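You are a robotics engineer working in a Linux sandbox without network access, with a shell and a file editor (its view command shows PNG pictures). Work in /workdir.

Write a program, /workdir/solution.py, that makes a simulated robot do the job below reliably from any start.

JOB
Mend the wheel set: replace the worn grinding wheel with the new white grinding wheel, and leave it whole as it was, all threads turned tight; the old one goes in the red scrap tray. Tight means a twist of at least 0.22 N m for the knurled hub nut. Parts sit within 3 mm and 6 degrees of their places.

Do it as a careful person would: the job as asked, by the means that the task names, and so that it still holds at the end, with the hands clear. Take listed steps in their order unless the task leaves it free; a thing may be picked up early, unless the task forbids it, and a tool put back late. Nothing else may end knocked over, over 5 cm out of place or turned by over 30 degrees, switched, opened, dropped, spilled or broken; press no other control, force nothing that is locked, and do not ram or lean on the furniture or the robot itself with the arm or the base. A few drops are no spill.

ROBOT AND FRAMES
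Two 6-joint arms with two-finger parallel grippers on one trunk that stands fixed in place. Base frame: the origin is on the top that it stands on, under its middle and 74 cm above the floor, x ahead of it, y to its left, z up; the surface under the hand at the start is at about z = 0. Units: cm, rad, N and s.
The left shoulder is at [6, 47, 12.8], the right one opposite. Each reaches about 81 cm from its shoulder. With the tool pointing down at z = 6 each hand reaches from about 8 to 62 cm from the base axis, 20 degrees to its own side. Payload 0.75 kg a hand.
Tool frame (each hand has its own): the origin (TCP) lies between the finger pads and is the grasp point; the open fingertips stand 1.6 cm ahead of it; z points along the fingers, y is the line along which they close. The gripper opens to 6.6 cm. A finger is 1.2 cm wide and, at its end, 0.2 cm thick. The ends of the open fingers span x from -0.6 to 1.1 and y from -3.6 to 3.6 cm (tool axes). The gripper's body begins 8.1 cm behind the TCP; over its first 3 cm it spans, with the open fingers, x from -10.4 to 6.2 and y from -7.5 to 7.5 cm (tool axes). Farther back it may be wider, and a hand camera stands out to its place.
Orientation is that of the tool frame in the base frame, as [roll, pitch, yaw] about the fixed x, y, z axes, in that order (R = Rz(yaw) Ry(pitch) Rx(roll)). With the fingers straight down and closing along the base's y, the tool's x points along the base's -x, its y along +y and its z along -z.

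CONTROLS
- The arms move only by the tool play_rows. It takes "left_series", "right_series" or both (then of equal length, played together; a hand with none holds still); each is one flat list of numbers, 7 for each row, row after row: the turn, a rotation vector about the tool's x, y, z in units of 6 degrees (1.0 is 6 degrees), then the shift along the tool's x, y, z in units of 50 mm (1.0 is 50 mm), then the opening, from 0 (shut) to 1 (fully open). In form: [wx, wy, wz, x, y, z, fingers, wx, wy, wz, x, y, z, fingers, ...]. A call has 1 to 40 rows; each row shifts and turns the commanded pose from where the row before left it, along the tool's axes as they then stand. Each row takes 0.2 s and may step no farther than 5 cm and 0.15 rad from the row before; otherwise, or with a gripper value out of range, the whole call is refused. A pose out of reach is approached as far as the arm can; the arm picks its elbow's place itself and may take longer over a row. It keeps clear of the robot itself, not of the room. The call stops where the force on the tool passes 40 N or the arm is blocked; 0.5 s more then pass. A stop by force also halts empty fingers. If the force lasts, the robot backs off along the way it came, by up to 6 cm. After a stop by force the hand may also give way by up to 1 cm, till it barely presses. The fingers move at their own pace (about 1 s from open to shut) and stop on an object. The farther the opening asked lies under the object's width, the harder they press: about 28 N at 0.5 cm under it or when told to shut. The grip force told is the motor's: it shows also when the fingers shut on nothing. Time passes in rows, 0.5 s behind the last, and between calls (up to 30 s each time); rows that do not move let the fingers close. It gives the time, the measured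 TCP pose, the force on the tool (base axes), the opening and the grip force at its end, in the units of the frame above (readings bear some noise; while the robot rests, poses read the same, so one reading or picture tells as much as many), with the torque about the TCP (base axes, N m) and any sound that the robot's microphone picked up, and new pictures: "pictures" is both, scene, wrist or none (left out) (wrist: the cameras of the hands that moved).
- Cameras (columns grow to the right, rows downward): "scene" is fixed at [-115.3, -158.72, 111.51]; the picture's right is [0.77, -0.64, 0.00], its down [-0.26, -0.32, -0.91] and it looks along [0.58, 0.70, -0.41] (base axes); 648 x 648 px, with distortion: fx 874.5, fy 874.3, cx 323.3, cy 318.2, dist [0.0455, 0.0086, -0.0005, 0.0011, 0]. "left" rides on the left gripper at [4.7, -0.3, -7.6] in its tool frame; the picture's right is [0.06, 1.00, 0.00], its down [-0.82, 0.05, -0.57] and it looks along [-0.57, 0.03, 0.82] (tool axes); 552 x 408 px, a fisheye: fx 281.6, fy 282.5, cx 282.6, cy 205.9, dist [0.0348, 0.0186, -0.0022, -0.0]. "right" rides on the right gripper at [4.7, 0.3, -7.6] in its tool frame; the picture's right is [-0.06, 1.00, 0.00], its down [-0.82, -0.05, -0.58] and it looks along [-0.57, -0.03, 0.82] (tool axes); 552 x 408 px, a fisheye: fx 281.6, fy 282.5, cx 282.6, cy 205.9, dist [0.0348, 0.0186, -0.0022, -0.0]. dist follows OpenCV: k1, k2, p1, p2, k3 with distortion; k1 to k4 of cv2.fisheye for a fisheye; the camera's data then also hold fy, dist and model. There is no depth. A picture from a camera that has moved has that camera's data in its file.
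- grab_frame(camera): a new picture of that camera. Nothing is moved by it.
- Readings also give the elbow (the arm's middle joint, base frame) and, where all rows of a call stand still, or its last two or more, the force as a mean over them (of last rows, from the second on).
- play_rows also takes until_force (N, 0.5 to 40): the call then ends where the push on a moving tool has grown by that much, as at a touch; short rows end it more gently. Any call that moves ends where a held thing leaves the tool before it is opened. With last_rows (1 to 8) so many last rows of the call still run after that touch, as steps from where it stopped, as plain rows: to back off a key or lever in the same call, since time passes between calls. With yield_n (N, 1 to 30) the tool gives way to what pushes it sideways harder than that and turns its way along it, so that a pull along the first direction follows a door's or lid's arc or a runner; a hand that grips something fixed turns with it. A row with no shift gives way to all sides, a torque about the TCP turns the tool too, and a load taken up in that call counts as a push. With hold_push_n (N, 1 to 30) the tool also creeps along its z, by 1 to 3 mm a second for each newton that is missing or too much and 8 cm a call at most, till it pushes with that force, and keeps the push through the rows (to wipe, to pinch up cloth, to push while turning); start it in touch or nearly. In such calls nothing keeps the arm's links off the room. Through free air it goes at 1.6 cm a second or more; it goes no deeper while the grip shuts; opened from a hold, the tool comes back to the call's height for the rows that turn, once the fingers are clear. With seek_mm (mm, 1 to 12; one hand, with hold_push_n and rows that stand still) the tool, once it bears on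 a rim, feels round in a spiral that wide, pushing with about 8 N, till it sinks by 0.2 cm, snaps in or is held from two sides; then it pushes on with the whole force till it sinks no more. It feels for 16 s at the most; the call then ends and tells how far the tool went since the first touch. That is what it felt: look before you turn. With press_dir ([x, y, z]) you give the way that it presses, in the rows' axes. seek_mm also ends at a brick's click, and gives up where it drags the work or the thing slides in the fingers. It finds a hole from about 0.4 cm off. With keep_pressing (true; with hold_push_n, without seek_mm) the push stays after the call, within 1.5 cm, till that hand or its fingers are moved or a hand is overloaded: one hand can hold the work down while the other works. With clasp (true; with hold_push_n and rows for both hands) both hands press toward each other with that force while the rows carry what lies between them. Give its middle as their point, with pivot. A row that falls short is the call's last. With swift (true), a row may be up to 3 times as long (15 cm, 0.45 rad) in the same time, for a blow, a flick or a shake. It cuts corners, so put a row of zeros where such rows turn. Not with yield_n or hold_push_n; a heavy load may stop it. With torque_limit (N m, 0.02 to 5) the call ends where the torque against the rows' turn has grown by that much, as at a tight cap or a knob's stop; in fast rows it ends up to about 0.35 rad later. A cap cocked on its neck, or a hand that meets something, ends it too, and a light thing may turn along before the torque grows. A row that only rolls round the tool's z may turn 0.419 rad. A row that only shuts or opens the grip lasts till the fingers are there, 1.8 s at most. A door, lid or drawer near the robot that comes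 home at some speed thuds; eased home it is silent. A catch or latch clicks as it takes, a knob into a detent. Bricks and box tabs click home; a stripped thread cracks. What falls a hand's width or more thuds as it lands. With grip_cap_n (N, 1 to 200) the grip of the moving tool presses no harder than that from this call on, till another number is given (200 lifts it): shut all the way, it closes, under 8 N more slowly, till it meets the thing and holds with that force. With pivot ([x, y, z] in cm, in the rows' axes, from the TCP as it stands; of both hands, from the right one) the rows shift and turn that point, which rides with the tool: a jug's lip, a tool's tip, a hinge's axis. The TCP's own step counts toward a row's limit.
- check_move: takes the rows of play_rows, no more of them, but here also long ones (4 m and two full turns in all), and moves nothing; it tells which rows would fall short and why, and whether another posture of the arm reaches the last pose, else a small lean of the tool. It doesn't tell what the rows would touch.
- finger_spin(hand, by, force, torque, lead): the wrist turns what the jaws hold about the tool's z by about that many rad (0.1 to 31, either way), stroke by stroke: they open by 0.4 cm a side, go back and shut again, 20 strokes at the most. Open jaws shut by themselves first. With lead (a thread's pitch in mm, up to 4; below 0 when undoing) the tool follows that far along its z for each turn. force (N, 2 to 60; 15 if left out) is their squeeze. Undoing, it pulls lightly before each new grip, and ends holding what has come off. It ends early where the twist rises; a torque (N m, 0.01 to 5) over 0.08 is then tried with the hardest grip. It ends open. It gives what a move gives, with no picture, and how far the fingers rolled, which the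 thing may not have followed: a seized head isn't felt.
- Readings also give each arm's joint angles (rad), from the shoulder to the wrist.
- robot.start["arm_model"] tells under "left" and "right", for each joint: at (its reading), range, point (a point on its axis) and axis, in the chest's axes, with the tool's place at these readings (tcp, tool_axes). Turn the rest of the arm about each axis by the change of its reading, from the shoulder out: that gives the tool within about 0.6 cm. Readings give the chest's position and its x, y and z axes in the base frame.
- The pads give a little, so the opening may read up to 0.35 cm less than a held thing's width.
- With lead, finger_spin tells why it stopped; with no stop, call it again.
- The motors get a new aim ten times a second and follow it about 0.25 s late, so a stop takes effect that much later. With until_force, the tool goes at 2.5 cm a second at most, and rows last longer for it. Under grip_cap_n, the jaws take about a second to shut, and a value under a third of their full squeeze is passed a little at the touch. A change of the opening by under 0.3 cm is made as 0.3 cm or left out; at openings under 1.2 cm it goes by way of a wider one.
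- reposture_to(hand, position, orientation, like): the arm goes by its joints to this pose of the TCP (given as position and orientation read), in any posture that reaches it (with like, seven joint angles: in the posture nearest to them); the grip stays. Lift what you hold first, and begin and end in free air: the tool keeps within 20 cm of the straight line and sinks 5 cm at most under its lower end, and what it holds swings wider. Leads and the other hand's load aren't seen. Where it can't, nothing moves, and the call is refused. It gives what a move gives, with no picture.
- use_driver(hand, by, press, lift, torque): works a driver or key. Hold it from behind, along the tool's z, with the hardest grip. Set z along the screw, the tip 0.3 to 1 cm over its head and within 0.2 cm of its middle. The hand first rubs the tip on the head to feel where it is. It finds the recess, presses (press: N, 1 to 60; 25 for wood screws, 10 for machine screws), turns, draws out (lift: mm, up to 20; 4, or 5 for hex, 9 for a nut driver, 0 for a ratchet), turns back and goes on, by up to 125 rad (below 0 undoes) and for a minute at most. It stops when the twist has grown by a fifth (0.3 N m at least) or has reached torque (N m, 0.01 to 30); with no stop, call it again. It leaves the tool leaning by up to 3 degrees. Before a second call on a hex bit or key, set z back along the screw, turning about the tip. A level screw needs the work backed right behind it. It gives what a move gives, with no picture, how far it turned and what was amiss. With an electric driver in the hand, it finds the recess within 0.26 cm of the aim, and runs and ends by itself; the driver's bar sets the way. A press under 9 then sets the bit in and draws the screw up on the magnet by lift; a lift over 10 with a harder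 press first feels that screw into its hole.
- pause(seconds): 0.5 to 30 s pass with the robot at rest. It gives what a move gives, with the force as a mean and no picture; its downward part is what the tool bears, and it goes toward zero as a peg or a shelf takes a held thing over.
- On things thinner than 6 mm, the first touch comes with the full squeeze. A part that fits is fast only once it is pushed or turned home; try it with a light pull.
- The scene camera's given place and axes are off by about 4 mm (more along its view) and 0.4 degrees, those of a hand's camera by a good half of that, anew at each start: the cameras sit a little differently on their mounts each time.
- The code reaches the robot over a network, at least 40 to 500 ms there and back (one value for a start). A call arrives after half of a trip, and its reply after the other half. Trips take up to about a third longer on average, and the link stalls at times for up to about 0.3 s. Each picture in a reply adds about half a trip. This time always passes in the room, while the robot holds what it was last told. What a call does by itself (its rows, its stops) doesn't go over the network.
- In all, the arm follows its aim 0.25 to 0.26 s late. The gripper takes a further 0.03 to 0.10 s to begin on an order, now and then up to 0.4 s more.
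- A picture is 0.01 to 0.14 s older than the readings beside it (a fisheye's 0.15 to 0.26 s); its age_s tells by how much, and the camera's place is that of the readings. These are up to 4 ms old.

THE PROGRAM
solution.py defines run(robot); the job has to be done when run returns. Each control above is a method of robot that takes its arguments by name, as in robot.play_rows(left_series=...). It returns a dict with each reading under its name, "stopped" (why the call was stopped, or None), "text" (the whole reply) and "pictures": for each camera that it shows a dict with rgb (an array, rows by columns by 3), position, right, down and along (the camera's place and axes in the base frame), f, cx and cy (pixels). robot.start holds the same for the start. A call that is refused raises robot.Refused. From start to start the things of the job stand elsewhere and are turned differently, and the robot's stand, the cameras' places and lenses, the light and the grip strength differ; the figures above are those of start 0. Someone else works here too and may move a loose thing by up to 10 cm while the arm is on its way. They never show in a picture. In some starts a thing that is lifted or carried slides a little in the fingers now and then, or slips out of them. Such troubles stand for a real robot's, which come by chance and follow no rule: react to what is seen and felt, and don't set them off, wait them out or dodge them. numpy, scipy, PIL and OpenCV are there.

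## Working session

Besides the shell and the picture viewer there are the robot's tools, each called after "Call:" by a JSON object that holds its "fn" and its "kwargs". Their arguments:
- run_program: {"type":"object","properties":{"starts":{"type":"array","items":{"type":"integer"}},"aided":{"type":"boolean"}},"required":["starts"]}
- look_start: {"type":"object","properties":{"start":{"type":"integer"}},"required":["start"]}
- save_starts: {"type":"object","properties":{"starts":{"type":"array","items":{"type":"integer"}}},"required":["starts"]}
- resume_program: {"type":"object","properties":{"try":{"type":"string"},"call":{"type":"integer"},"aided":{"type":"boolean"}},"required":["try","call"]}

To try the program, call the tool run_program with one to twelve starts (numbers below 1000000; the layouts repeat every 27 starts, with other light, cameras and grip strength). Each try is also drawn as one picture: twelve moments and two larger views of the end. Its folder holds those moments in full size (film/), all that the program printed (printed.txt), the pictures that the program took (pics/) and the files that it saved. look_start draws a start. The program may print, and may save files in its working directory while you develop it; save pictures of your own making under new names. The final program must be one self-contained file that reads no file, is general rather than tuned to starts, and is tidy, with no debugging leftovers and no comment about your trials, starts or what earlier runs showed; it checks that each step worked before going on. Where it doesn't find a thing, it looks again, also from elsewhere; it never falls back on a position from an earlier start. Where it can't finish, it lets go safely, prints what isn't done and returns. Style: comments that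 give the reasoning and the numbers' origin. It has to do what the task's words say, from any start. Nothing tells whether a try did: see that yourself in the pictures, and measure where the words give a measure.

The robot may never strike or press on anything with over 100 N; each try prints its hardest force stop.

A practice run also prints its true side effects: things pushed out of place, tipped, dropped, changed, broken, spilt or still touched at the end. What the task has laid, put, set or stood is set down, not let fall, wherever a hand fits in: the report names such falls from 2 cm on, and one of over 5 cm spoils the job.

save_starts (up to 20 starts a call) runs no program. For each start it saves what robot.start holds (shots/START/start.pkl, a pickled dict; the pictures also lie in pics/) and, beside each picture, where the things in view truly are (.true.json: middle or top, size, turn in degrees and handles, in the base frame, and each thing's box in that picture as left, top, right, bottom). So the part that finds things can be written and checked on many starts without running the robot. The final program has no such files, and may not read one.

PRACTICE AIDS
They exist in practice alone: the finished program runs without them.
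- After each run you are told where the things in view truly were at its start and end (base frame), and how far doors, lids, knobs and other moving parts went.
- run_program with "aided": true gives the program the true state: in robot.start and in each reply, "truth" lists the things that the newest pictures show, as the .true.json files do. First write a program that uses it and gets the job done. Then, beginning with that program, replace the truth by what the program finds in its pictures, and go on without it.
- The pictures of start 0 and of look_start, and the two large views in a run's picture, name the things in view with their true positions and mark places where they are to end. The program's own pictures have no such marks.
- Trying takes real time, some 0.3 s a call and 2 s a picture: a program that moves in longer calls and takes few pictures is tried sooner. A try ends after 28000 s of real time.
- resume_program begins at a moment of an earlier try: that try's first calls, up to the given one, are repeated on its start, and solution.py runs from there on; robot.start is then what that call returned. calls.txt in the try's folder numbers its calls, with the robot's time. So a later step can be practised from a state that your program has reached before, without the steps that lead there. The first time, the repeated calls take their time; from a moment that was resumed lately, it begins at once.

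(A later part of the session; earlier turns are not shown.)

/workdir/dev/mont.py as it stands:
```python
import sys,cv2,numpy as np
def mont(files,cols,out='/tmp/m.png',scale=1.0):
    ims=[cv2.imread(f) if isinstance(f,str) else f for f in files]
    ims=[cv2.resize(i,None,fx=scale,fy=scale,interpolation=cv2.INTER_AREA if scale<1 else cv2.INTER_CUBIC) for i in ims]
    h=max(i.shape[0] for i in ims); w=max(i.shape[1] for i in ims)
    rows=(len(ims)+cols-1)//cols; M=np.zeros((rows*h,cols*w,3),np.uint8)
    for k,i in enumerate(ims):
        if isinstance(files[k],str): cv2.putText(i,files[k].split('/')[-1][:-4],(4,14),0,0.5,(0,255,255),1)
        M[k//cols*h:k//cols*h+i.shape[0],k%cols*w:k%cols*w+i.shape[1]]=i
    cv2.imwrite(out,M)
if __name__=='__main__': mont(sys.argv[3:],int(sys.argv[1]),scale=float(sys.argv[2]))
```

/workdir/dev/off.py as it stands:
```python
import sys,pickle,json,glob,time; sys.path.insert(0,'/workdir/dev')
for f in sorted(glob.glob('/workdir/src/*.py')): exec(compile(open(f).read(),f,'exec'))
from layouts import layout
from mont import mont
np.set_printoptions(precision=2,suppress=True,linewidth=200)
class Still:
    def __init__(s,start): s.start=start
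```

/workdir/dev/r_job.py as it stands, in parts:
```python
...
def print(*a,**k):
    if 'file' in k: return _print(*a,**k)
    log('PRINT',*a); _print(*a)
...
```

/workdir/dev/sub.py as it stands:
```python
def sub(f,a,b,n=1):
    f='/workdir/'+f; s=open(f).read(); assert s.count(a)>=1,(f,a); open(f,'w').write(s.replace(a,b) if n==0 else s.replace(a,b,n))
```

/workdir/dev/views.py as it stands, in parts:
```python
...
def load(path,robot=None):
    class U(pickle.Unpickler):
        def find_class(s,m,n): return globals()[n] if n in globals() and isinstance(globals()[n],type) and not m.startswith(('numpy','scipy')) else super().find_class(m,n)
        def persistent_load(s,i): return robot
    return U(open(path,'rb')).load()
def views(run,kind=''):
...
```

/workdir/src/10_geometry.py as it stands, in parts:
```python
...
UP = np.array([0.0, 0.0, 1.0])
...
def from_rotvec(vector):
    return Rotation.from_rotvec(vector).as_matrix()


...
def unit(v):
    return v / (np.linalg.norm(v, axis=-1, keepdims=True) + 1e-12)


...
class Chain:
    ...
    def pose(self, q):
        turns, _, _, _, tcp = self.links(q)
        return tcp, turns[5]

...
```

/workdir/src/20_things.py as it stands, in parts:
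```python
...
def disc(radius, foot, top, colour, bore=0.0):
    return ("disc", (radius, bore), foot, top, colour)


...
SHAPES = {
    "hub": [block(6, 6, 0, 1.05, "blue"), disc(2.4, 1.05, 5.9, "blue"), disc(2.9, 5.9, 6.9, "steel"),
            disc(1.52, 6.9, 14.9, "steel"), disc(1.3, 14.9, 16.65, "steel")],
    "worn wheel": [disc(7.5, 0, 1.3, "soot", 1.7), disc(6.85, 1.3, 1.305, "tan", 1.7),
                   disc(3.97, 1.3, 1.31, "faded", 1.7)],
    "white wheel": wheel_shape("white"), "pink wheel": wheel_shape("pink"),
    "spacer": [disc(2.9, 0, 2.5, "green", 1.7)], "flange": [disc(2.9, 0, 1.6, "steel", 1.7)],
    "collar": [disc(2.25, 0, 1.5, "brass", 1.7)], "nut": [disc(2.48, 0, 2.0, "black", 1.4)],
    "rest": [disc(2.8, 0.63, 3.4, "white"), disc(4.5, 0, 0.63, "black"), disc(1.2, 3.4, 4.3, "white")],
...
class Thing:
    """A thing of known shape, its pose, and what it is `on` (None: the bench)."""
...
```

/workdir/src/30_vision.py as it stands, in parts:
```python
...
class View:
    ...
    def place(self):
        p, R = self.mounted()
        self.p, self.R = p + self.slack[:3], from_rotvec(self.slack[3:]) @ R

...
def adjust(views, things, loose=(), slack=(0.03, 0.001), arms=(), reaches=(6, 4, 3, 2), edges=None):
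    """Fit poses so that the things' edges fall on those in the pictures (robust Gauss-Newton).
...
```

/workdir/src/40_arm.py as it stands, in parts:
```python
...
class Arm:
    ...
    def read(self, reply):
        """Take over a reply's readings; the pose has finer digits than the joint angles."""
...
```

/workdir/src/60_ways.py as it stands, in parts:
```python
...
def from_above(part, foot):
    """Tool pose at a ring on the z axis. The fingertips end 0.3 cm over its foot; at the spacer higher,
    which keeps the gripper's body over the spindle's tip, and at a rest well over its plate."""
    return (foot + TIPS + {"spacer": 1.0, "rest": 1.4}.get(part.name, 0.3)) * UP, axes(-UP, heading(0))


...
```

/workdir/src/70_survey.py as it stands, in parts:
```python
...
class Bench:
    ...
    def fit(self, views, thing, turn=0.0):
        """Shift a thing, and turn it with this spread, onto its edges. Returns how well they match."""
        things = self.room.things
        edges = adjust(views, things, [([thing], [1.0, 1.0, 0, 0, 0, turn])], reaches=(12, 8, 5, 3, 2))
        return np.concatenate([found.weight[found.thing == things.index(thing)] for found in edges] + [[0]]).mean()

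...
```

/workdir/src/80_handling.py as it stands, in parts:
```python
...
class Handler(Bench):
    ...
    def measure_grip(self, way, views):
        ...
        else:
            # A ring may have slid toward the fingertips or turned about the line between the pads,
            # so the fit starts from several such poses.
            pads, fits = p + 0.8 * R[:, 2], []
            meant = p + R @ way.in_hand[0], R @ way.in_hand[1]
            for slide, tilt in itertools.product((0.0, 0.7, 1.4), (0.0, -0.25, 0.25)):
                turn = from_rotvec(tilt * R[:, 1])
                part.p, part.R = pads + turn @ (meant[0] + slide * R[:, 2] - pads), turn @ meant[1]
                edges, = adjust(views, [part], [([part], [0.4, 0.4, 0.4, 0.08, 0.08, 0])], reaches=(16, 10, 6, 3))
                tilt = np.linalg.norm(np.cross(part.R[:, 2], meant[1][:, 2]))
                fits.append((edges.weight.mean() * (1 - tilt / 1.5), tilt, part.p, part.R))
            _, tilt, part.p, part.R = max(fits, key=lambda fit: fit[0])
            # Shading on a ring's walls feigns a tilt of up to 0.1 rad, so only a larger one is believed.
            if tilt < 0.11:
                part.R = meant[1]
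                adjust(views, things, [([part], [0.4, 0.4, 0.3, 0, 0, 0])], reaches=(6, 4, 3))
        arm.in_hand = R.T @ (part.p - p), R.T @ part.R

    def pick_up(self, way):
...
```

```bash
cd /workdir; cat > dev/t_g6.py <<'E'
exec(open('/workdir/dev/views.py').read())
data=load('/tmp/grips.pkl')
import collections
def nominal(part):
    hp,hR=from_above(part,0); return (-hp@hR,hR.T)
def est(v,part,things,sx=0.015,prior=0.3,reaches=(16,10,6,3),first=(6,4,3),dims=True,slides=(0,0.7,1.4)):
    p,R=v.arm.pose; ih=nominal(part); views=[v]
    pads,fits=p+0.8*R[:,2],[]
    meant=p+R@ih[0],R@ih[1]
    for slide,tilt in itertools.product(slides,(0.0,-0.25,0.25)):
        turn=from_rotvec(tilt*R[:,1]); v.slack[:]=0; v.place()
        part.p,part.R=pads+turn@(meant[0]+slide*R[:,2]-pads),turn@meant[1]
        edges,=adjust(views,[part],[([part],[0.4,0.4,0.4,0.08,0.08,0])],reaches=first if not slide and not tilt else reaches)
        t=np.linalg.norm(np.cross(part.R[:,2],meant[1][:,2]))
        off=(part.p+part.R[:,2]*part.height/2-pads)@R[:,0]
        fits.append((edges.weight.mean()*(1-t/1.5)*np.exp(-0.5*(off/prior)**2),t,part.p,part.R))
    _,tilt,part.p,part.R=max(fits,key=lambda f:f[0])
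    if tilt<0.11:
        part.R=meant[1]
        if sx<0.1:
            ray=unit(part.p-v.p); part.p=part.p-ray*((part.p-meant[0])@R[:,0])/(ray@R[:,0])
        adjust(views,things,[([part],[sx,sx,0.3,0,0,0])],reaches=(6,4,3))
    return part.p+part.R[:,2]*part.height/2,np.degrees(np.arccos(min(1,part.R[2,2])))
import sys
V={'cur':dict(sx=0.4,prior=99,first=(16,10,6,3)),
   'dims':dict(sx=0.4,prior=99,first=(16,10,6,3)),
   'prior':dict(sx=0.4,prior=0.5),
   'tight':dict(sx=0.015,prior=0.5)}
for name in sys.argv[1:]:
    if name!='cur':
        SHAPES['nut']=[disc(2.44,0,2.0,'black',1.43)]
        for n in ('spacer','flange','collar'): k,(r,b),a,t,c=SHAPES[n][0]; SHAPES[n]=[disc(r,a,t,c,1.66)]
    E=collections.defaultdict(list); t0=time.time()
    for f,v,part0,c,tilt,things in data:
        if 'start22/v23' in f or ('start105' in f and 'collar' in f and int(f.split('/v')[1][:2])%5): continue
        part=Thing(part0.name,part0.p); T=[part if t is part0 else t for t in things]
        h=v.rgb; v.rgb=h.astype(np.float32)
        e,tl=est(v,part,T,**V[name]); v.rgb=h
        d=(e-c)@v.arm.pose[1]; hub=np.linalg.norm((c-[t for t in things if t.name=='hub'][0].p)[:2])<2
        E[part.name,hub].append(d)
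        if (hub and np.abs(d).max()>0.26) or abs(tl-tilt%179)>5: print('   ',f,d,'%.0f/%d'%(tl,tilt))
    print(name,'%.0fs'%(time.time()-t0))
    for k in sorted(E): a=np.array(E[k]); print(' ',k,len(a),'mean',a.mean(0),'std',a.std(0),'max',np.abs(a).max(0))
E
export OMP_NUM_THREADS=1 OPENBLAS_NUM_THREADS=1; time timeout 560 python3 dev/t_g6.py cur tight
```

```text
    031_start1/v01_gripnut.jpg [ 0.03 -0.01  0.03] 6/0
    031_start15/v01_gripnut.jpg [0.06 0.04 0.21] 7/0
    031_start15/v25_gripflange.jpg [-0.2  -0.04  0.42] 0/0
    031_start15/v26_gripflange.jpg [ 0.01 -0.    0.2 ] 1/6
    031_start2/v34_gripnut.jpg [-0.07 -0.02 -0.06] 9/0
    031_start26/v01_gripnut.jpg [-0.09 -0.11  0.14] 6/1
    031_start3/v28_gripflange.jpg [0.06 0.03 0.15] 7/0
    031_start8/v01_gripnut.jpg [-0.01  0.06  0.09] 6/0
    032_start11/v27_gripflange.jpg [-0.33  0.08  0.47] 0/0
    032_start13/v27_gripflange.jpg [ 0.05 -0.01  0.17] 6/0
    032_start14/v01_gripnut.jpg [0.07 0.17 0.06] 6/0
    032_start16/v32_gripnut.jpg [-0.26  0.02  0.36] 0/1
    032_start18/v25_gripflange.jpg [-0.23 -0.04  0.48] 0/0
    032_start21/v25_gripflange.jpg [ 0.04 -0.02  0.19] 6/0
    032_start23/v01_gripnut.jpg [ 0.04 -0.01  0.16] 7/1
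    036_start24/v31_gripnut.jpg [-0.08 -0.02  0.27] 0/0
    036_start25/v25_gripflange.jpg [0.   0.05 0.17] 7/0
    036_start39/v01_gripnut.jpg [0.05 0.1  0.2 ] 7/0
    036_start46/v01_gripnut.jpg [ 0.09 -0.1   0.1 ] 6/1
    036_start46/v31_gripnut.jpg [-0.5   0.02  0.61] 0/0
    037_start103/v34_gripnut.jpg [-0.35 -0.02  0.51] 0/0
    037_start104/v31_gripnut.jpg [-0.11  0.03  0.28] 1/0
    037_start105/v40_gripcollar.jpg [-0.15  0.15 -0.02] 0/8
    037_start106/v25_gripflange.jpg [-0.29  0.01  0.53] 8/0
    037_start108/v01_gripnut.jpg [-0.09 -0.05  0.11] 7/0
    037_start108/v02_gripnut.jpg [ 0.05 -0.11  0.14] 7/1
cur 119s
  ('collar', np.False_) 54 mean [-0.07  0.02  0.02] std [0.09 0.07 0.07] max [0.24 0.19 0.18]
  ('collar', np.True_) 46 mean [-0.03 -0.    0.02] std [0.04 0.03 0.05] max [0.13 0.08 0.16]
  ('flange', np.False_) 47 mean [-0.04  0.02  0.01] std [0.1  0.11 0.08] max [0.3  0.29 0.29]
  ('flange', np.True_) 48 mean [-0.04  0.    0.1 ] std [0.08 0.04 0.14] max [0.33 0.09 0.53]
  ('nut', np.False_) 48 mean [-0.07  0.04  0.12] std [0.08 0.1  0.1 ] max [0.33 0.26 0.28]
  ('nut', np.True_) 47 mean [-0.1  -0.    0.15] std [0.09 0.04 0.16] max [0.5  0.1  0.61]
  ('spacer', np.False_) 52 mean [-0.02  0.02  0.01] std [0.1  0.13 0.08] max [0.18 0.25 0.17]
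  ('spacer', np.True_) 47 mean [-0.03  0.01 -0.02] std [0.04 0.04 0.04] max [0.11 0.11 0.1 ]
    031_start0/v31_gripnut.jpg [ 0.13  0.   -0.28] 0/0
    031_start2/v01_gripnut.jpg [ 0.05 -0.03 -0.01] 7/0
    031_start4/v19_gripspacer.jpg [ 0.2   0.05 -0.31] 0/0
    031_start7/v01_gripnut.jpg [-0.01 -0.07  0.04] 6/0
    032_start13/v27_gripflange.jpg [ 0.05 -0.01  0.13] 6/0
    032_start13/v30_gripcollar.jpg [ 0.2   0.02 -0.3 ] 0/0
    032_start14/v31_gripnut.jpg [ 0.13  0.02 -0.27] 1/0
    032_start22/v01_gripnut.jpg [-0.04  0.06  0.01] 6/0
    032_start22/v44_gripnut.jpg [ 0.11  0.04 -0.04] 6/0
    032_start5/v31_gripnut.jpg [-0.08  0.06 -0.02] 7/1
    036_start24/v01_gripnut.jpg [ 0.06 -0.01  0.08] 7/0
    036_start28/v01_gripnut.jpg [ 0.07  0.05 -0.03] 7/0
    036_start30/v19_gripspacer.jpg [ 0.21 -0.01 -0.3 ] 0/0
    036_start30/v31_gripnut.jpg [ 0.12 -0.02 -0.3 ] 0/0
    036_start32/v28_gripflange.jpg [ 0.27  0.05 -0.4 ] 0/1
    036_start33/v28_gripflange.jpg [ 0.25 -0.08 -0.34] 0/1
    036_start37/v28_gripflange.jpg [ 0.23  0.03 -0.37] 0/0
    036_start39/v19_gripspacer.jpg [ 0.25 -0.11 -0.4 ] 0/1
    036_start49/v31_gripflange.jpg [-0.06 -0.08  0.12] 8/1
    036_start49/v37_gripnut.jpg [ 0.22 -0.01 -0.44] 0/0
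    037_start101/v01_gripnut.jpg [ 0.11  0.18 -0.  ] 6/0
    037_start101/v19_gripspacer.jpg [ 0.2  -0.03 -0.28] 0/1
    037_start104/v25_gripflange.jpg [-0.22 -0.    0.32] 0/0
    037_start107/v22_gripspacer.jpg [ 0.21 -0.07 -0.43] 0/1
tight 118s
  ('collar', np.False_) 54 mean [-0.03  0.03 -0.02] std [0.08 0.06 0.1 ] max [0.23 0.2  0.24]
  ('collar', np.True_) 46 mean [-0.    0.   -0.04] std [0.07 0.04 0.11] max [0.22 0.09 0.3 ]
  ('flange', np.False_) 47 mean [-0.01  0.02 -0.03] std [0.1  0.09 0.1 ] max [0.31 0.24 0.26]
  ('flange', np.True_) 48 mean [ 0.01 -0.   -0.04] std [0.09 0.04 0.14] max [0.27 0.08 0.4 ]
  ('nut', np.False_) 48 mean [ 0.    0.03 -0.04] std [0.07 0.1  0.1 ] max [0.16 0.22 0.24]
  ('nut', np.True_) 47 mean [ 0.02  0.   -0.07] std [0.08 0.04 0.14] max [0.22 0.09 0.44]
  ('spacer', np.False_) 52 mean [0.   0.03 0.  ] std [0.09 0.13 0.07] max [0.26 0.28 0.17]
  ('spacer', np.True_) 47 mean [ 0.03  0.02 -0.1 ] std [0.08 0.04 0.11] max [0.25 0.11 0.43]
real	3m57.979s
user	3m56.748s
sys	0m0.332s
```

```bash
cd /workdir; export OMP_NUM_THREADS=1 OPENBLAS_NUM_THREADS=1; time timeout 560 python3 dev/t_g6.py dims prior
```

```text
    031_start2/v01_gripnut.jpg [ 0.05 -0.03 -0.01] 7/0
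    031_start7/v01_gripnut.jpg [-0.01 -0.07  0.04] 6/0
    032_start22/v44_gripnut.jpg [ 0.11  0.04 -0.04] 6/0
    032_start5/v31_gripnut.jpg [-0.08  0.06 -0.02] 7/1
    036_start24/v01_gripnut.jpg [ 0.06 -0.01  0.08] 7/0
    036_start24/v31_gripnut.jpg [-0.22 -0.09  0.37] 0/0
    036_start28/v01_gripnut.jpg [ 0.07  0.05 -0.03] 7/0
    036_start49/v31_gripflange.jpg [-0.06 -0.08  0.12] 8/1
    037_start101/v01_gripnut.jpg [ 0.11  0.18 -0.  ] 6/0
    037_start103/v34_gripnut.jpg [-0.17 -0.07  0.31] 0/0
    037_start104/v31_gripnut.jpg [0.04 0.05 0.14] 6/0
    037_start106/v31_gripnut.jpg [-0.14 -0.08  0.26] 0/0
    037_start108/v01_gripnut.jpg [-0.   -0.05  0.03] 7/0
    037_start110/v01_gripnut.jpg [ 0.02 -0.02  0.01] 6/0
dims 121s
  ('collar', np.False_) 54 mean [-0.08  0.02  0.02] std [0.08 0.07 0.09] max [0.22 0.2  0.21]
  ('collar', np.True_) 46 mean [-0.04 -0.    0.01] std [0.04 0.03 0.06] max [0.17 0.08 0.15]
  ('flange', np.False_) 47 mean [-0.04  0.02  0.03] std [0.1  0.11 0.1 ] max [0.31 0.26 0.28]
  ('flange', np.True_) 48 mean [-0.05 -0.01  0.06] std [0.06 0.05 0.09] max [0.22 0.11 0.26]
  ('nut', np.False_) 48 mean [-0.03  0.03  0.01] std [0.07 0.11 0.07] max [0.28 0.27 0.16]
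  ('nut', np.True_) 47 mean [-0.07 -0.01  0.06] std [0.08 0.05 0.12] max [0.22 0.12 0.37]
  ('spacer', np.False_) 52 mean [-0.03  0.02  0.01] std [0.1  0.13 0.08] max [0.19 0.25 0.17]
  ('spacer', np.True_) 47 mean [-0.05  0.01 -0.02] std [0.04 0.04 0.05] max [0.14 0.12 0.14]
    031_start2/v01_gripnut.jpg [ 0.05 -0.03 -0.01] 7/0
    031_start7/v01_gripnut.jpg [-0.01 -0.07  0.04] 6/0
    032_start13/v27_gripflange.jpg [ 0.05 -0.01  0.13] 6/0
    032_start22/v01_gripnut.jpg [-0.04  0.06  0.01] 6/0
    032_start22/v44_gripnut.jpg [ 0.11  0.04 -0.04] 6/0
    032_start5/v31_gripnut.jpg [-0.08  0.06 -0.02] 7/1
    036_start24/v01_gripnut.jpg [ 0.06 -0.01  0.08] 7/0
    036_start24/v31_gripnut.jpg [-0.18 -0.09  0.33] 0/0
    036_start28/v01_gripnut.jpg [ 0.07  0.05 -0.03] 7/0
    036_start49/v31_gripflange.jpg [-0.06 -0.08  0.12] 8/1
    037_start101/v01_gripnut.jpg [ 0.11  0.18 -0.  ] 6/0
prior 118s
  ('collar', np.False_) 54 mean [-0.08  0.02  0.02] std [0.08 0.07 0.09] max [0.22 0.2  0.21]
  ('collar', np.True_) 46 mean [-0.04 -0.    0.01] std [0.04 0.03 0.06] max [0.17 0.08 0.15]
  ('flange', np.False_) 47 mean [-0.04  0.02  0.02] std [0.1  0.11 0.1 ] max [0.31 0.26 0.28]
  ('flange', np.True_) 48 mean [-0.04 -0.01  0.06] std [0.06 0.05 0.09] max [0.22 0.11 0.25]
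  ('nut', np.False_) 48 mean [-0.03  0.03 -0.  ] std [0.07 0.12 0.07] max [0.18 0.27 0.16]
  ('nut', np.True_) 47 mean [-0.07 -0.01  0.05] std [0.07 0.05 0.12] max [0.18 0.12 0.33]
  ('spacer', np.False_) 52 mean [-0.03  0.02  0.01] std [0.1  0.13 0.08] max [0.19 0.25 0.17]
  ('spacer', np.True_) 47 mean [-0.05  0.01 -0.02] std [0.04 0.04 0.05] max [0.13 0.12 0.14]
real	4m0.663s
user	3m58.897s
sys	0m0.593s
```

```bash
cd /workdir; for d in runs/03[1267]_start*; do grep -A4 "LOWER nut.*15.75" $d/log.txt | grep "wriggle\|ease" | head -3 | sed 's/.*s   //' | tr '\n' '|' | sed 's/gap [0-9.]*//g; s/ease \(right\|left\)//' | cut -c1-200; echo; done | sort -k1,3 | head -60
```

```text
wriggle 0.3 True z 17.46 lag [0.01 0.03 0.05]  true [ 0.   0.  16.8] tilt 0| True z 17.46 lag [0.02 0.04 0.17]  true [ 0.   0.  16.8] tilt 0|
wriggle 0.3 True z 17.56 lag [ 0.04  0.01 -0.19]  true [ 0.   0.  16.9] tilt 0| True z 17.46 lag [ 0.03  0.   -0.17]  true [ 0.   0.  16.8] tilt 0|
wriggle 0.3 True z 17.60 lag [ 0.03 -0.06  0.01]  true [ 0.   0.  16.8] tilt 0| True z 17.60 lag [ 0.03 -0.06  0.13]  true [ 0.   0.  16.8] tilt 0|
wriggle 0.3 True z 17.61 lag [ 0.04 -0.04 -0.22]  true [ 0.   0.  16.8] tilt 1| True z 17.60 lag [ 0.02 -0.04 -0.1 ]  true [ 0.   0.  16.8] tilt 1|
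wriggle 0.3 True z 17.61 lag [-0.09  0.05 -0.35]  true [ 0.   0.  16.8] tilt 0| True z 17.60 lag [-0.08  0.05 -0.24]  true [ 0.   0.  16.8] tilt 0|
wriggle 0.3 True z 17.64 lag [ 0.07 -0.06 -0.4 ]  true [ 0.   0.  16.8] tilt 0| True z 17.64 lag [ 0.06 -0.06 -0.28]  true [ 0.   0.  16.8] tilt 0|
wriggle 0.3 True z 17.64 lag [-0.03 -0.   -0.39]  true [ 0.   0.  16.8] tilt 0| True z 17.64 lag [-0.02 -0.   -0.26]  true [ 0.   0.  16.8] tilt 0|
wriggle 0.3 True z 17.66 lag [-0.01  0.07  0.  ]  true [ 0.   0.  16.8] tilt 0| True z 17.65 lag [-0.01  0.08  0.11]  true [ 0.   0.  16.8] tilt 0|
wriggle 0.3 True z 17.66 lag [-0.07 -0.01 -0.26]  true [ 0.   0.  16.9] tilt 1| True z 17.64 lag [-0.1  -0.02 -0.16]  true [ 0.   0.  16.9] tilt 1|
wriggle 0.3 True z 17.68 lag [-0.01  0.01 -0.35]  true [ 0.   0.  16.8] tilt 0| True z 17.67 lag [-0.01  0.01 -0.23]  true [ 0.   0.  16.8] tilt 0|
wriggle 0.3 True z 17.72 lag [-0.01  0.01  0.03]  true [ 0.   0.  16.8] tilt 0| True z 17.72 lag [-0.    0.01  0.15]  true [ 0.   0.  16.8] tilt 0|
wriggle 0.3 True z 17.73 lag [-0.02 -0.11 -0.01]  true [-0.1  0.  17.1] tilt 1| True z 17.59 lag [ 0.05 -0.04 -0.03]  true [ 0.   0.  16.9] tilt 1|
```

```bash
cd /workdir; for d in runs/03[1267]_start*; do grep -A4 "LOWER nut.* 15.75" $d/log.txt | grep "wriggle\|ease" | head -3 | sed 's/.*s   //' | tr '\n' '|' | sed 's/gap [0-9.]*//g; s/ease \(right\|left\)//' | cut -c1-200; echo; done | grep . | sort -k4,5 | tail -38 | cut -c1-190
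```

```text
wriggle 0.3 True z 17.66 lag [-0.07 -0.01 -0.26]  true [ 0.   0.  16.9] tilt 1| True z 17.64 lag [-0.1  -0.02 -0.16]  true [ 0.   0.  16.9] tilt 1|
wriggle 0.3 True z 17.68 lag [-0.01  0.01 -0.35]  true [ 0.   0.  16.8] tilt 0| True z 17.67 lag [-0.01  0.01 -0.23]  true [ 0.   0.  16.8] tilt 0|
wriggle 0.3 True z 17.72 lag [-0.01  0.01  0.03]  true [ 0.   0.  16.8] tilt 0| True z 17.72 lag [-0.    0.01  0.15]  true [ 0.   0.  16.8] tilt 0|
wriggle 0.3 True z 17.73 lag [-0.02 -0.11 -0.01]  true [-0.1  0.  17.1] tilt 1| True z 17.59 lag [ 0.05 -0.04 -0.03]  true [ 0.   0.  16.9] tilt 1|
wriggle 0.3 True z 17.74 lag [-0.05 -0.07 -0.23]  true [ 0.   0.  16.9] tilt 0| True z 17.73 lag [-0.05 -0.07 -0.12]  true [ 0.   0.  16.9] tilt 0|
wriggle 0.3 True z 17.75 lag [-0.05  0.09  0.14]  true [ 0.   0.  16.9] tilt 0| True z 17.63 lag [-0.06  0.04  0.14]  true [ 0.   0.  16.8] tilt 0|
wriggle 0.3 True z 17.78 lag [-0.06 -0.1  -0.13]  true [ 0.  -0.1 17. ] tilt 0| True z 17.59 lag [-0.05 -0.   -0.2 ]  true [ 0.   0.  16.8] tilt 0|
wriggle 0.3 True z 17.80 lag [ 0.06 -0.03 -0.19]  true [ 0.   0.  16.9] tilt 0| True z 17.68 lag [ 0.08 -0.03 -0.19]  true [ 0.   0.  16.8] tilt 0|
wriggle 0.3 True z 17.80 lag [ 0.07 -0.02 -0.18]  true [ 0.   0.  16.9] tilt 0| True z 17.64 lag [ 0.08  0.02 -0.21]  true [ 0.   0.  16.8] tilt 0|
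wriggle 0.3 True z 17.81 lag [0.02 0.02 0.18]  true [ 0.   0.  16.9] tilt 0| True z 17.72 lag [0.02 0.03 0.21]  true [ 0.   0.  16.9] tilt 0|
wriggle 0.3 True z 17.86 lag [ 0.07  0.04 -0.16]  true [-0.1  0.1 17. ] tilt 0| True z 17.83 lag [ 0.08  0.03 -0.07]  true [ 0.  0. 17.] tilt 0|
wriggle 0.3 True z 17.86 lag [ 0.07  0.07 -0.12]  true [ 0.   0.1 17. ] tilt 0| True z 17.66 lag [ 0.08 -0.02 -0.21]  true [ 0.   0.  16.8] tilt 0|
wriggle 0.3 True z 17.86 lag [-0.03 -0.04 -0.1 ]  true [ 0.   0.  16.9] tilt 0| True z 17.85 lag [-0.04 -0.02  0.01]  true [ 0.   0.  16.9] tilt 0|
wriggle 0.3 True z 17.91 lag [-0.01 -0.02  0.15]  true [ 0.  0. 17.] tilt 9| True z 17.87 lag [-0.04 -0.03  0.23]  true [ 0.  0. 17.] tilt 9|
wriggle 0.3 True z 17.94 lag [-0.   -0.07  0.  ]  true [ 0.1 -0.1 17.2] tilt 1| True z 17.82 lag [-0.06 -0.11  0.  ]  true [ 0.1 -0.1 17. ] tilt 0|
wriggle 0.3 True z 17.96 lag [-0.06  0.   -0.07]  true [ 0.  -0.1 17.1] tilt 0| True z 17.93 lag [-0.13  0.01  0.03]  true [ 0.  -0.1 17.1] tilt 0|
wriggle 0.3 True z 18.00 lag [0.   0.08 0.06]  true [ 0.1  0.  17.2] tilt 0| True z 17.68 lag [-0.08  0.11 -0.14]  true [ 0.   0.  16.9] tilt 0|
wriggle 0.3 True z 18.01 lag [0.06 0.04 0.03]  true [ 0.   0.1 17.2] tilt 0| True z 17.88 lag [0.04 0.03 0.02]  true [-0.1  0.1 17. ] tilt 0|
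wriggle 0.3 True z 18.04 lag [0.02 0.01 0.02]  true [-0.1  0.  17.1] tilt 0| True z 17.92 lag [0.03 0.02 0.03]  true [-0.1  0.1 17. ] tilt 0|
wriggle 0.3 True z 18.05 lag [ 0.03 -0.02  0.03]  true [-0.1  0.  17.1] tilt 0| True z 17.83 lag [ 0.08  0.02 -0.07]  true [ 0.   0.  16.9] tilt 0|
wriggle 0.3 True z 18.05 lag [-0.08  0.01  0.19]  true [ 0.   0.  17.3] tilt 0| True z 18.01 lag [-0.1   0.03  0.27]  true [ 0.   0.  17.2] tilt 0|
wriggle 0.3 True z 18.06 lag [ 0.01 -0.01  0.04]  true [ 0.   0.1 17.2] tilt 0| True z 17.93 lag [-0.01 -0.01  0.03]  true [ 0.   0.1 17. ] tilt 0|
wriggle 0.3 True z 18.06 lag [ 0.05 -0.01 -0.06]  true [ 0.   0.  17.1] tilt 0| True z 18.00 lag [ 0.01  0.   -0.01]  true [-0.1  0.  17. ] tilt 0|
wriggle 0.3 True z 18.06 lag [ 0.11 -0.02  0.16]  true [ 0.   0.1 17.4] tilt 0| True z 18.07 lag [ 0.04 -0.03  0.3 ]  true [ 0.   0.1 17.3] tilt 0|
wriggle 0.3 True z 18.08 lag [0.07 0.06 0.09]  true [ 0.   0.1 17.2] tilt 1| True z 17.99 lag [0.05 0.06 0.12]  true [-0.1  0.1 17.1] tilt 1|
wriggle 0.3 True z 18.09 lag [-0.04 -0.03  0.04]  true [ 0.  -0.1 17.2] tilt 0| True z 18.01 lag [-0.04 -0.07  0.08]  true [ 0.1 -0.1 17.1] tilt 0|
wriggle 0.3 True z 18.09 lag [-0.1   0.    0.04]  true [ 0.   0.  17.2] tilt 0| True z 18.07 lag [-0.14  0.    0.14]  true [ 0.   0.  17.2] tilt 0|
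wriggle 0.3 True z 18.11 lag [-0.09 -0.14  0.18]  true [-0.1  0.  17.4] tilt 0| True z 18.10 lag [-0.08 -0.13  0.29]  true [-0.1  0.  17.4] tilt 0|
wriggle 0.3 True z 18.12 lag [-0.02 -0.04  0.02]  true [-0.1  0.  17.2] tilt 0| True z 18.11 lag [-0.02 -0.05  0.13]  true [-0.1  0.  17.2] tilt 0|
wriggle 0.3 True z 18.20 lag [ 0.   -0.04  0.24]  true [-0.1  0.  17.3] tilt 0| True z 18.03 lag [ 0.01 -0.01  0.19]  true [-0.1  0.1 17.2] tilt 0|
wriggle 0.3 True z 18.22 lag [ 0.06 -0.04  0.12]  true [ 0.   0.1 17.2] tilt 1| True z 17.95 lag [ 0.02 -0.06 -0.03]  true [ 0.   0.  16.9] tilt 1|
wriggle 0.3 True z 18.22 lag [-0.06 -0.11  0.3 ]  true [-0.1 -0.1 17.4] tilt 0| True z 18.16 lag [ 0.01 -0.15  0.36]  true [-0.1 -0.1 17.4] tilt 0|
wriggle 0.3 True z 18.27 lag [ 0.1  -0.02  0.18]  true [ 0.   0.  17.3] tilt 0| True z 18.04 lag [0.06 0.05 0.07]  true [ 0.   0.1 17.1] tilt 0|
wriggle 0.3 True z 18.33 lag [-0.02 -0.07  0.23]  true [-0.1 -0.1 17.4] tilt 1| True z 18.20 lag [ 0.02 -0.09  0.22]  true [-0.1 -0.1 17.2] tilt 1|
wriggle 0.3 True z 18.35 lag [ 0.09 -0.03  0.18]  true [-0.1 -0.1 17.4] tilt 0| True z 18.20 lag [0.1  0.06 0.16]  true [-0.1  0.  17.3] tilt 0|
wriggle 0.3 True z 18.37 lag [0.11 0.05 0.07]  true [-0.2  0.  17.4] tilt 1| True z 17.92 lag [ 0.14  0.03 -0.26]  true [ 0.   0.  16.9] tilt 2|
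wriggle 0.3 True z 18.45 lag [ 0.13 -0.02  0.3 ]  true [ 0.   0.2 17.6] tilt 1| True z 18.34 lag [0.07 0.02 0.3 ]  true [ 0.   0.3 17.4] tilt 1|
wriggle 0.3 True z 18.47 lag [ 0.19 -0.02  0.16]  true [ 0.6  0.  17.6] tilt 0| True z 18.47 lag [ 0.18 -0.03  0.28]  true [ 0.6  0.  17.6] tilt 0|
```

```bash
cd /workdir; grep -B8 -A6 "PRINT" runs/037_start108/log.txt | cut -c1-220; echo ------; grep -B6 -A3 "PRINT" runs/037_start111/log.txt | cut -c1-220; grep LOCATED runs/037_start111/log.txt;  echo ------; grep -B4 -A1 "PRINT" runs/037_start10[27]/log.txt | cut -c1-220; grep LOCATED runs/037_start10[27]/log.txt
```

```text
#96 189s   ease left True z 19.82 lag [ 0.05 -0.04 -0.43] gap 4.95 true [ 0.1  0.  19. ] tilt 0
#97 189s    check_move  ['every row is in reach']
#100 193s   grip [-0.1   0.02  1.89] [  7.15  -0.6  -56.84] nut [34.76 -2.44  6.  ] err [ 0.05 -0.08 -0.11] tilt 7.0/0 true [34.2, -2.3, 7.1] slack [-0.  0.  0.]
#100 193s LOWER nut [34.4  -2.51  0.  ] bearing 150 clear 2.5 [ 1.06  0.92  0.59 -0.04  1.68  0.61]
#101 193s       TRUTH knurled hub nut [34.2 -2.2  7. ] -> [34.1 -2.2  2.2] 7
#104 197s       TRUTH knurled hub nut [34.1 -2.2  2.2] -> [34.1 -2.7  1.8] 5
#104 198s   nudge [ 0.12 -0.37  0.66]
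#105 200s   ease left False z 2.71 lag [ 0.07 -0.36  0.74] gap 4.95 true [16.1 -0.2  1.9] tilt 5
#105 200s PRINT Trying again, since the left arm cannot reach a pose.
#106 200s    check_move  ['every row is in reach']
#109 204s   grip [-0.1   0.02  1.91] [  6.98  -0.24 -56.87] nut [34.62 -2.68  6.67] err [ 0.01 -0.12 -0.13] tilt 7.3/1 true [34.1, -2.6, 7.8] slack [-0. -0.  0.]
#109 204s LOWER nut [34.4  -2.51  0.  ] bearing 210 clear 2.5 [ 1.06  0.92  0.59 -0.04  1.68  1.66]
#110 204s       TRUTH knurled hub nut [34.2 -2.6  7.8] -> [34.2 -2.6  2.8] 6
#111 206s       TRUTH knurled hub nut [34.2 -2.6  2.8] -> [34.1 -2.5  2.1] 6
#112 207s       TRUTH knurled hub nut [34.1 -2.5  2.1] -> [34.1 -2.3  2.3] 6
------
#122 254s   ease left True z 16.16 lag [-0.18 -0.11  0.3 ] gap 6.6 
#123 256s   ease left True z 15.80 lag [-0.16 -0.09  0.3 ] gap 6.6 
#127 262s   ease left True z 16.73 lag [ 0.13 -0.06  0.04] gap 4.42 true [ 0.   0.  15.7] tilt 0
#128 264s   ease left True z 20.47 lag [ 0.1  -0.02  0.22] gap 4.42 true [ 0.   0.  19.4] tilt 0
#129 264s    check_move  ['every row is in reach']
#130 267s    play_rows stopped in row 7 (left hand): the held thing left the tool; the commanded pose is now the measured one []
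#131 269s PRINT Trying again, since the collar is not in the fingers.
#132 269s LOCATE collar [ 8.03 12.75 18.02] err [-1.65  4.31  5.97] tilt 0.1/0 true [9.6, 8.5, 12.8]
#139 279s   search collar 2 [-0.32  6.68  0.    0.  ] 0.84
#139 279s   search collar 2 [12.62  2.43 16.65  0.  ] 0.44
--
#139 279s   search collar 2 [ 8.66 10.46 10.45  2.66] 0.54
#139 279s   on rim False collar [6.33 7.86 8.2 ] err [-3.34 -0.58 -3.85] tilt 0.0/0 true [9.6, 8.5, 12.8]
#139 279s LOCATED collar [6.33 7.86 8.2 ] err [-3.34 -0.58 -3.85] tilt 0.0/0 true [9.6, 8.5, 12.8] worn wheel
#139 279s PICK collar left bearing 135 roll -26 clear 0.4 [ 1.76 -0.05  1.91 -0.44  1.05  1.13]
#144 290s   search collar 1 [11.24  7.5   8.2   0.  ] 0.4
#144 290s   refind False collar [6.33 7.86 8.2 ] err [-3.34 -0.58 -3.85] tilt 0.0/0 true [9.6, 8.5, 12.8]
#144 290s PRINT Trying again, since the collar is not where it was.
#145 290s LOCATE collar [6.33 7.86 8.2 ] err [-3.34 -0.58 -3.85] tilt 0.0/0 true [9.6, 8.5, 12.8]
#153 303s   search collar 2 [ 7.04 21.61  0.    0.  ] 0.32
#153 303s   search collar 2 [11.44  2.95 14.6   0.  ] 0.28
#139 279s LOCATED collar [6.33 7.86 8.2 ] err [-3.34 -0.58 -3.85] tilt 0.0/0 true [9.6, 8.5, 12.8] worn wheel
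#153 303s LOCATED collar [ 9.65  8.41 12.  ] err [-0.03 -0.03 -0.05] tilt 0.0/0 true [9.6, 8.5, 12.8] pink wheel
------
runs/037_start102/log.txt-#104 193s   ease left True z 20.24 lag [-0.04  0.08 -0.01] gap 4.93 true [ 0.   0.1 19.3] tilt 0
runs/037_start102/log.txt-#105 193s    check_move  ['every row is in reach']
runs/037_start102/log.txt-#107 196s       TRUTH knurled hub nut [26.1  8.4  6.2] -> [27.2  7.6  1. ] 0
runs/037_start102/log.txt-#107 197s    play_rows stopped in row 1 (left hand): the held thing left the tool; the commanded pose is now the measured one []
runs/037_start102/log.txt:#109 198s PRINT Trying again, since the nut is not in the fingers.
runs/037_start102/log.txt-#110 198s LOCATE nut [25.98  8.4   6.12] err [-1.1   0.82  6.12] tilt 0.6/0 true [27.2, 7.6, 1.0]
--
runs/037_start107/log.txt-#281 525s   ease left True z 3.59 lag [-0.07 -0.06 -0.16] gap 5.73 true [19.8 28.2  2.4] tilt 0
runs/037_start107/log.txt-#282 525s       TRUTH green wheel spacer [32.8 30.7  2.4] -> [32.2 31.1  1.3] 0
runs/037_start107/log.txt-#282 528s    play_rows stopped in row 6 (left hand): the held thing left the tool; the commanded pose is now the measured one []
runs/037_start107/log.txt-#282 528s   ease left False z 6.05 lag [0. 0. 0.] gap 0.0 true [19.2 28.6  1.3] tilt 0
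runs/037_start107/log.txt:#285 531s PRINT Trying again, since the spacer is not in the fingers.
runs/037_start107/log.txt-#286 531s LOCATE spacer [33.41 30.42  3.45] err [ 0.68 -0.62  3.4 ] tilt 0.2/0 true [32.2, 31.1, 1.3]
runs/037_start102/log.txt:#118 207s LOCATED nut [27.11  7.69 -0.  ] err [ 0.02  0.11 -0.  ] tilt 0.0/0 true [27.2, 7.6, 1.0] None
runs/037_start107/log.txt:#294 542s LOCATED spacer [32.9  30.92 -0.  ] err [ 0.16 -0.12 -0.05] tilt 0.0/0 true [32.2, 31.1, 1.3] None
```

```bash
cd /workdir; sed -n 30,62p runs/037_start108/log.txt | cut -c1-250; python3 dev/mont.py 3 0.8 runs/037_start108/v0[1-3]*.jpg
```

```text
#96 189s   ease left True z 19.82 lag [ 0.05 -0.04 -0.43] gap 4.95 true [ 0.1  0.  19. ] tilt 0
#97 189s    check_move  ['every row is in reach']
#100 193s   grip [-0.1   0.02  1.89] [  7.15  -0.6  -56.84] nut [34.76 -2.44  6.  ] err [ 0.05 -0.08 -0.11] tilt 7.0/0 true [34.2, -2.3, 7.1] slack [-0.  0.  0.]
#100 193s LOWER nut [34.4  -2.51  0.  ] bearing 150 clear 2.5 [ 1.06  0.92  0.59 -0.04  1.68  0.61]
#101 193s       TRUTH knurled hub nut [34.2 -2.2  7. ] -> [34.1 -2.2  2.2] 7
#104 197s       TRUTH knurled hub nut [34.1 -2.2  2.2] -> [34.1 -2.7  1.8] 5
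#104 198s   nudge [ 0.12 -0.37  0.66]
#105 200s   ease left False z 2.71 lag [ 0.07 -0.36  0.74] gap 4.95 true [16.1 -0.2  1.9] tilt 5
#105 200s PRINT Trying again, since the left arm cannot reach a pose.
#106 200s    check_move  ['every row is in reach']
#109 204s   grip [-0.1   0.02  1.91] [  6.98  -0.24 -56.87] nut [34.62 -2.68  6.67] err [ 0.01 -0.12 -0.13] tilt 7.3/1 true [34.1, -2.6, 7.8] slack [-0. -0.  0.]
#109 204s LOWER nut [34.4  -2.51  0.  ] bearing 210 clear 2.5 [ 1.06  0.92  0.59 -0.04  1.68  1.66]
#110 204s       TRUTH knurled hub nut [34.2 -2.6  7.8] -> [34.2 -2.6  2.8] 6
#111 206s       TRUTH knurled hub nut [34.2 -2.6  2.8] -> [34.1 -2.5  2.1] 6
#112 207s       TRUTH knurled hub nut [34.1 -2.5  2.1] -> [34.1 -2.3  2.3] 6
#113 208s       TRUTH knurled hub nut [34.1 -2.3  2.3] -> [34.2 -2.4  1.3] 6
#113 209s   ease left True z 2.06 lag [ 0.11 -0.03  0.08] gap 4.95 true [16.2  0.1  1.3] tilt 6
#114 209s       TRUTH knurled hub nut [34.2 -2.4  1.3] -> [34.1 -2.4  1. ] 0
#117 213s   search nut 1 [34.6  -2.62  0.    0.  ] 0.92
#117 213s   refind True nut [34.56 -2.57 -0.  ] err [ 0.06 -0.16 -0.  ] tilt 0.0/0 true [34.1, -2.4, 1.0]
#117 213s saved s03
#117 213s PICK collar left bearing 180 roll 0 clear 2.5 [ 1.33  0.6   0.76 -0.04  1.82  1.4 ]
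#121 217s    check_move  ['every row is in reach']
#123 220s   ease left True z 15.86 lag [-0.03 -0.08  0.  ] gap 6.6 
#124 221s   ease left True z 15.75 lag [-0.02 -0.07  0.25] gap 6.6 
#128 226s   ease left True z 16.31 lag [-0.1   0.03 -0.38] gap 4.42 true [ 0.   0.  15.3] tilt 0
#129 228s   ease left True z 19.93 lag [-0.03  0.01 -0.32] gap 4.42 true [ 0.   0.  18.9] tilt 0
#130 228s    check_move  ['every row is in reach']
#133 233s   grip [-0.09  0.02  1.79] [ -0.   -0.  -57.3] collar [22.46 17.61  6.27] err [ 0.17 -0.08 -0.08] tilt 0.3/0 true [21.9, 17.7, 7.1] slack [-0.01  0.01 -0.02]
#133 233s LOWER collar [22.4  17.49  0.  ] bearing 135 clear 2.5 [ 1.07  0.05  2.   -0.04  1.13  0.36]
#134 233s       TRUTH brass thrust collar [22.  17.6  7.1] -> [21.7 17.5  1.9] 0
#135 235s       TRUTH brass thrust collar [21.7 17.5  1.9] -> [21.7 17.6  0.8] 0
#135 236s   ease left True z 1.74 lag [-0.2   0.1  -0.12] gap 4.42 true [ 3.7 20.1  0.8] tilt 0
```

View /tmp/m.png

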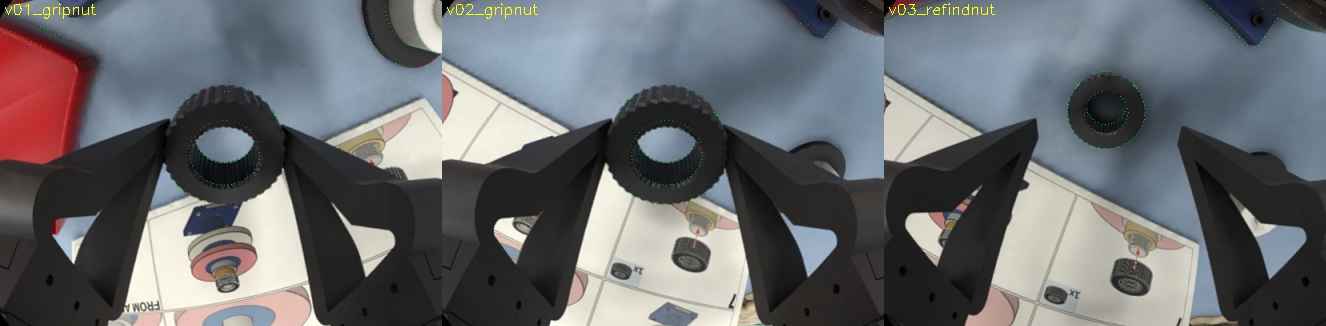

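```bash
cd /workdir; cat dev/sub.py; cat > /tmp/e.py <<'E'
exec(open('/workdir/dev/sub.py').read())
sub('src/20_things.py','''    "spacer": [disc(2.9, 0, 2.5, "green", 1.7)], "flange": [disc(2.9, 0, 1.6, "steel", 1.7)],
    "collar": [disc(2.25, 0, 1.5, "brass", 1.7)], "nut": [disc(2.48, 0, 2.0, "black", 1.4)],''',
'''    "spacer": [disc(2.9, 0, 2.5, "green", 1.66)], "flange": [disc(2.9, 0, 1.6, "steel", 1.66)],
    "collar": [disc(2.25, 0, 1.5, "brass", 1.66)], "nut": [disc(2.44, 0, 2.0, "black", 1.43)],''')
sub('src/80_handling.py','''                edges, = adjust(views, [part], [([part], [0.4, 0.4, 0.4, 0.08, 0.08, 0])], reaches=(16, 10, 6, 3))
                tilt = np.linalg.norm(np.cross(part.R[:, 2], meant[1][:, 2]))
                fits.append((edges.weight.mean() * (1 - tilt / 1.5), tilt, part.p, part.R))
            _, tilt, part.p, part.R = max(fits, key=lambda fit: fit[0])
            # Shading on a ring's walls feigns a tilt of up to 0.1 rad, so only a larger one is believed.
            if tilt < 0.11:''','''                edges, = adjust(views, [part], [([part], [0.4, 0.4, 0.4, 0.08, 0.08, 0])],
                                reaches=(16, 10, 6, 3) if slide or tilt else (6, 4, 3))
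                # Its foot's edge is easily taken for its top's, which puts it farther along the line of
                # sight. Its weight can't have moved it sideways like that, so such a fit counts for less.
                aside = (part.p + part.R[:, 2] * part.height / 2 - pads - slide * R[:, 2]) @ np.cross(R[:, 1], UP)
                tilt = np.linalg.norm(np.cross(part.R[:, 2], meant[1][:, 2]))
                fits.append((edges.weight.mean() * (1 - tilt / 1.5) * np.exp(-2 * aside ** 2), tilt, part.p, part.R))
            _, tilt, part.p, part.R = max(fits, key=lambda fit: fit[0])
            # Shading on a ring's walls feigns a tilt of up to 0.14 rad, so only a larger one is believed.
            if tilt < 0.14:''')
E
python3 /tmp/e.py; grep -n "pads" src/*.py
```

```text
def sub(f,a,b,n=1):
    f='/workdir/'+f; s=open(f).read(); assert s.count(a)>=1,(f,a); open(f,'w').write(s.replace(a,b) if n==0 else s.replace(a,b,n))
src/60_ways.py:75:    at a wheel a half roll or none, at a ring its lean about the line between the pads."""
src/60_ways.py:89:            # The pads touch a ring 1 cm ahead of the TCP. A leaning fingertip's corner needs more height.
src/80_handling.py:36:        if arm.gap < grip_width(part) - 0.45:  # the pads give by up to 0.35 cm
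src/80_handling.py:63:            # A ring may have slid toward the fingertips or turned about the line between the pads,
src/80_handling.py:65:            pads, fits = p + 0.8 * R[:, 2], []
src/80_handling.py:69:                part.p, part.R = pads + turn @ (meant[0] + slide * R[:, 2] - pads), turn @ meant[1]
src/80_handling.py:74:                aside = (part.p + part.R[:, 2] * part.height / 2 - pads - slide * R[:, 2]) @ np.cross(R[:, 1], UP)
```

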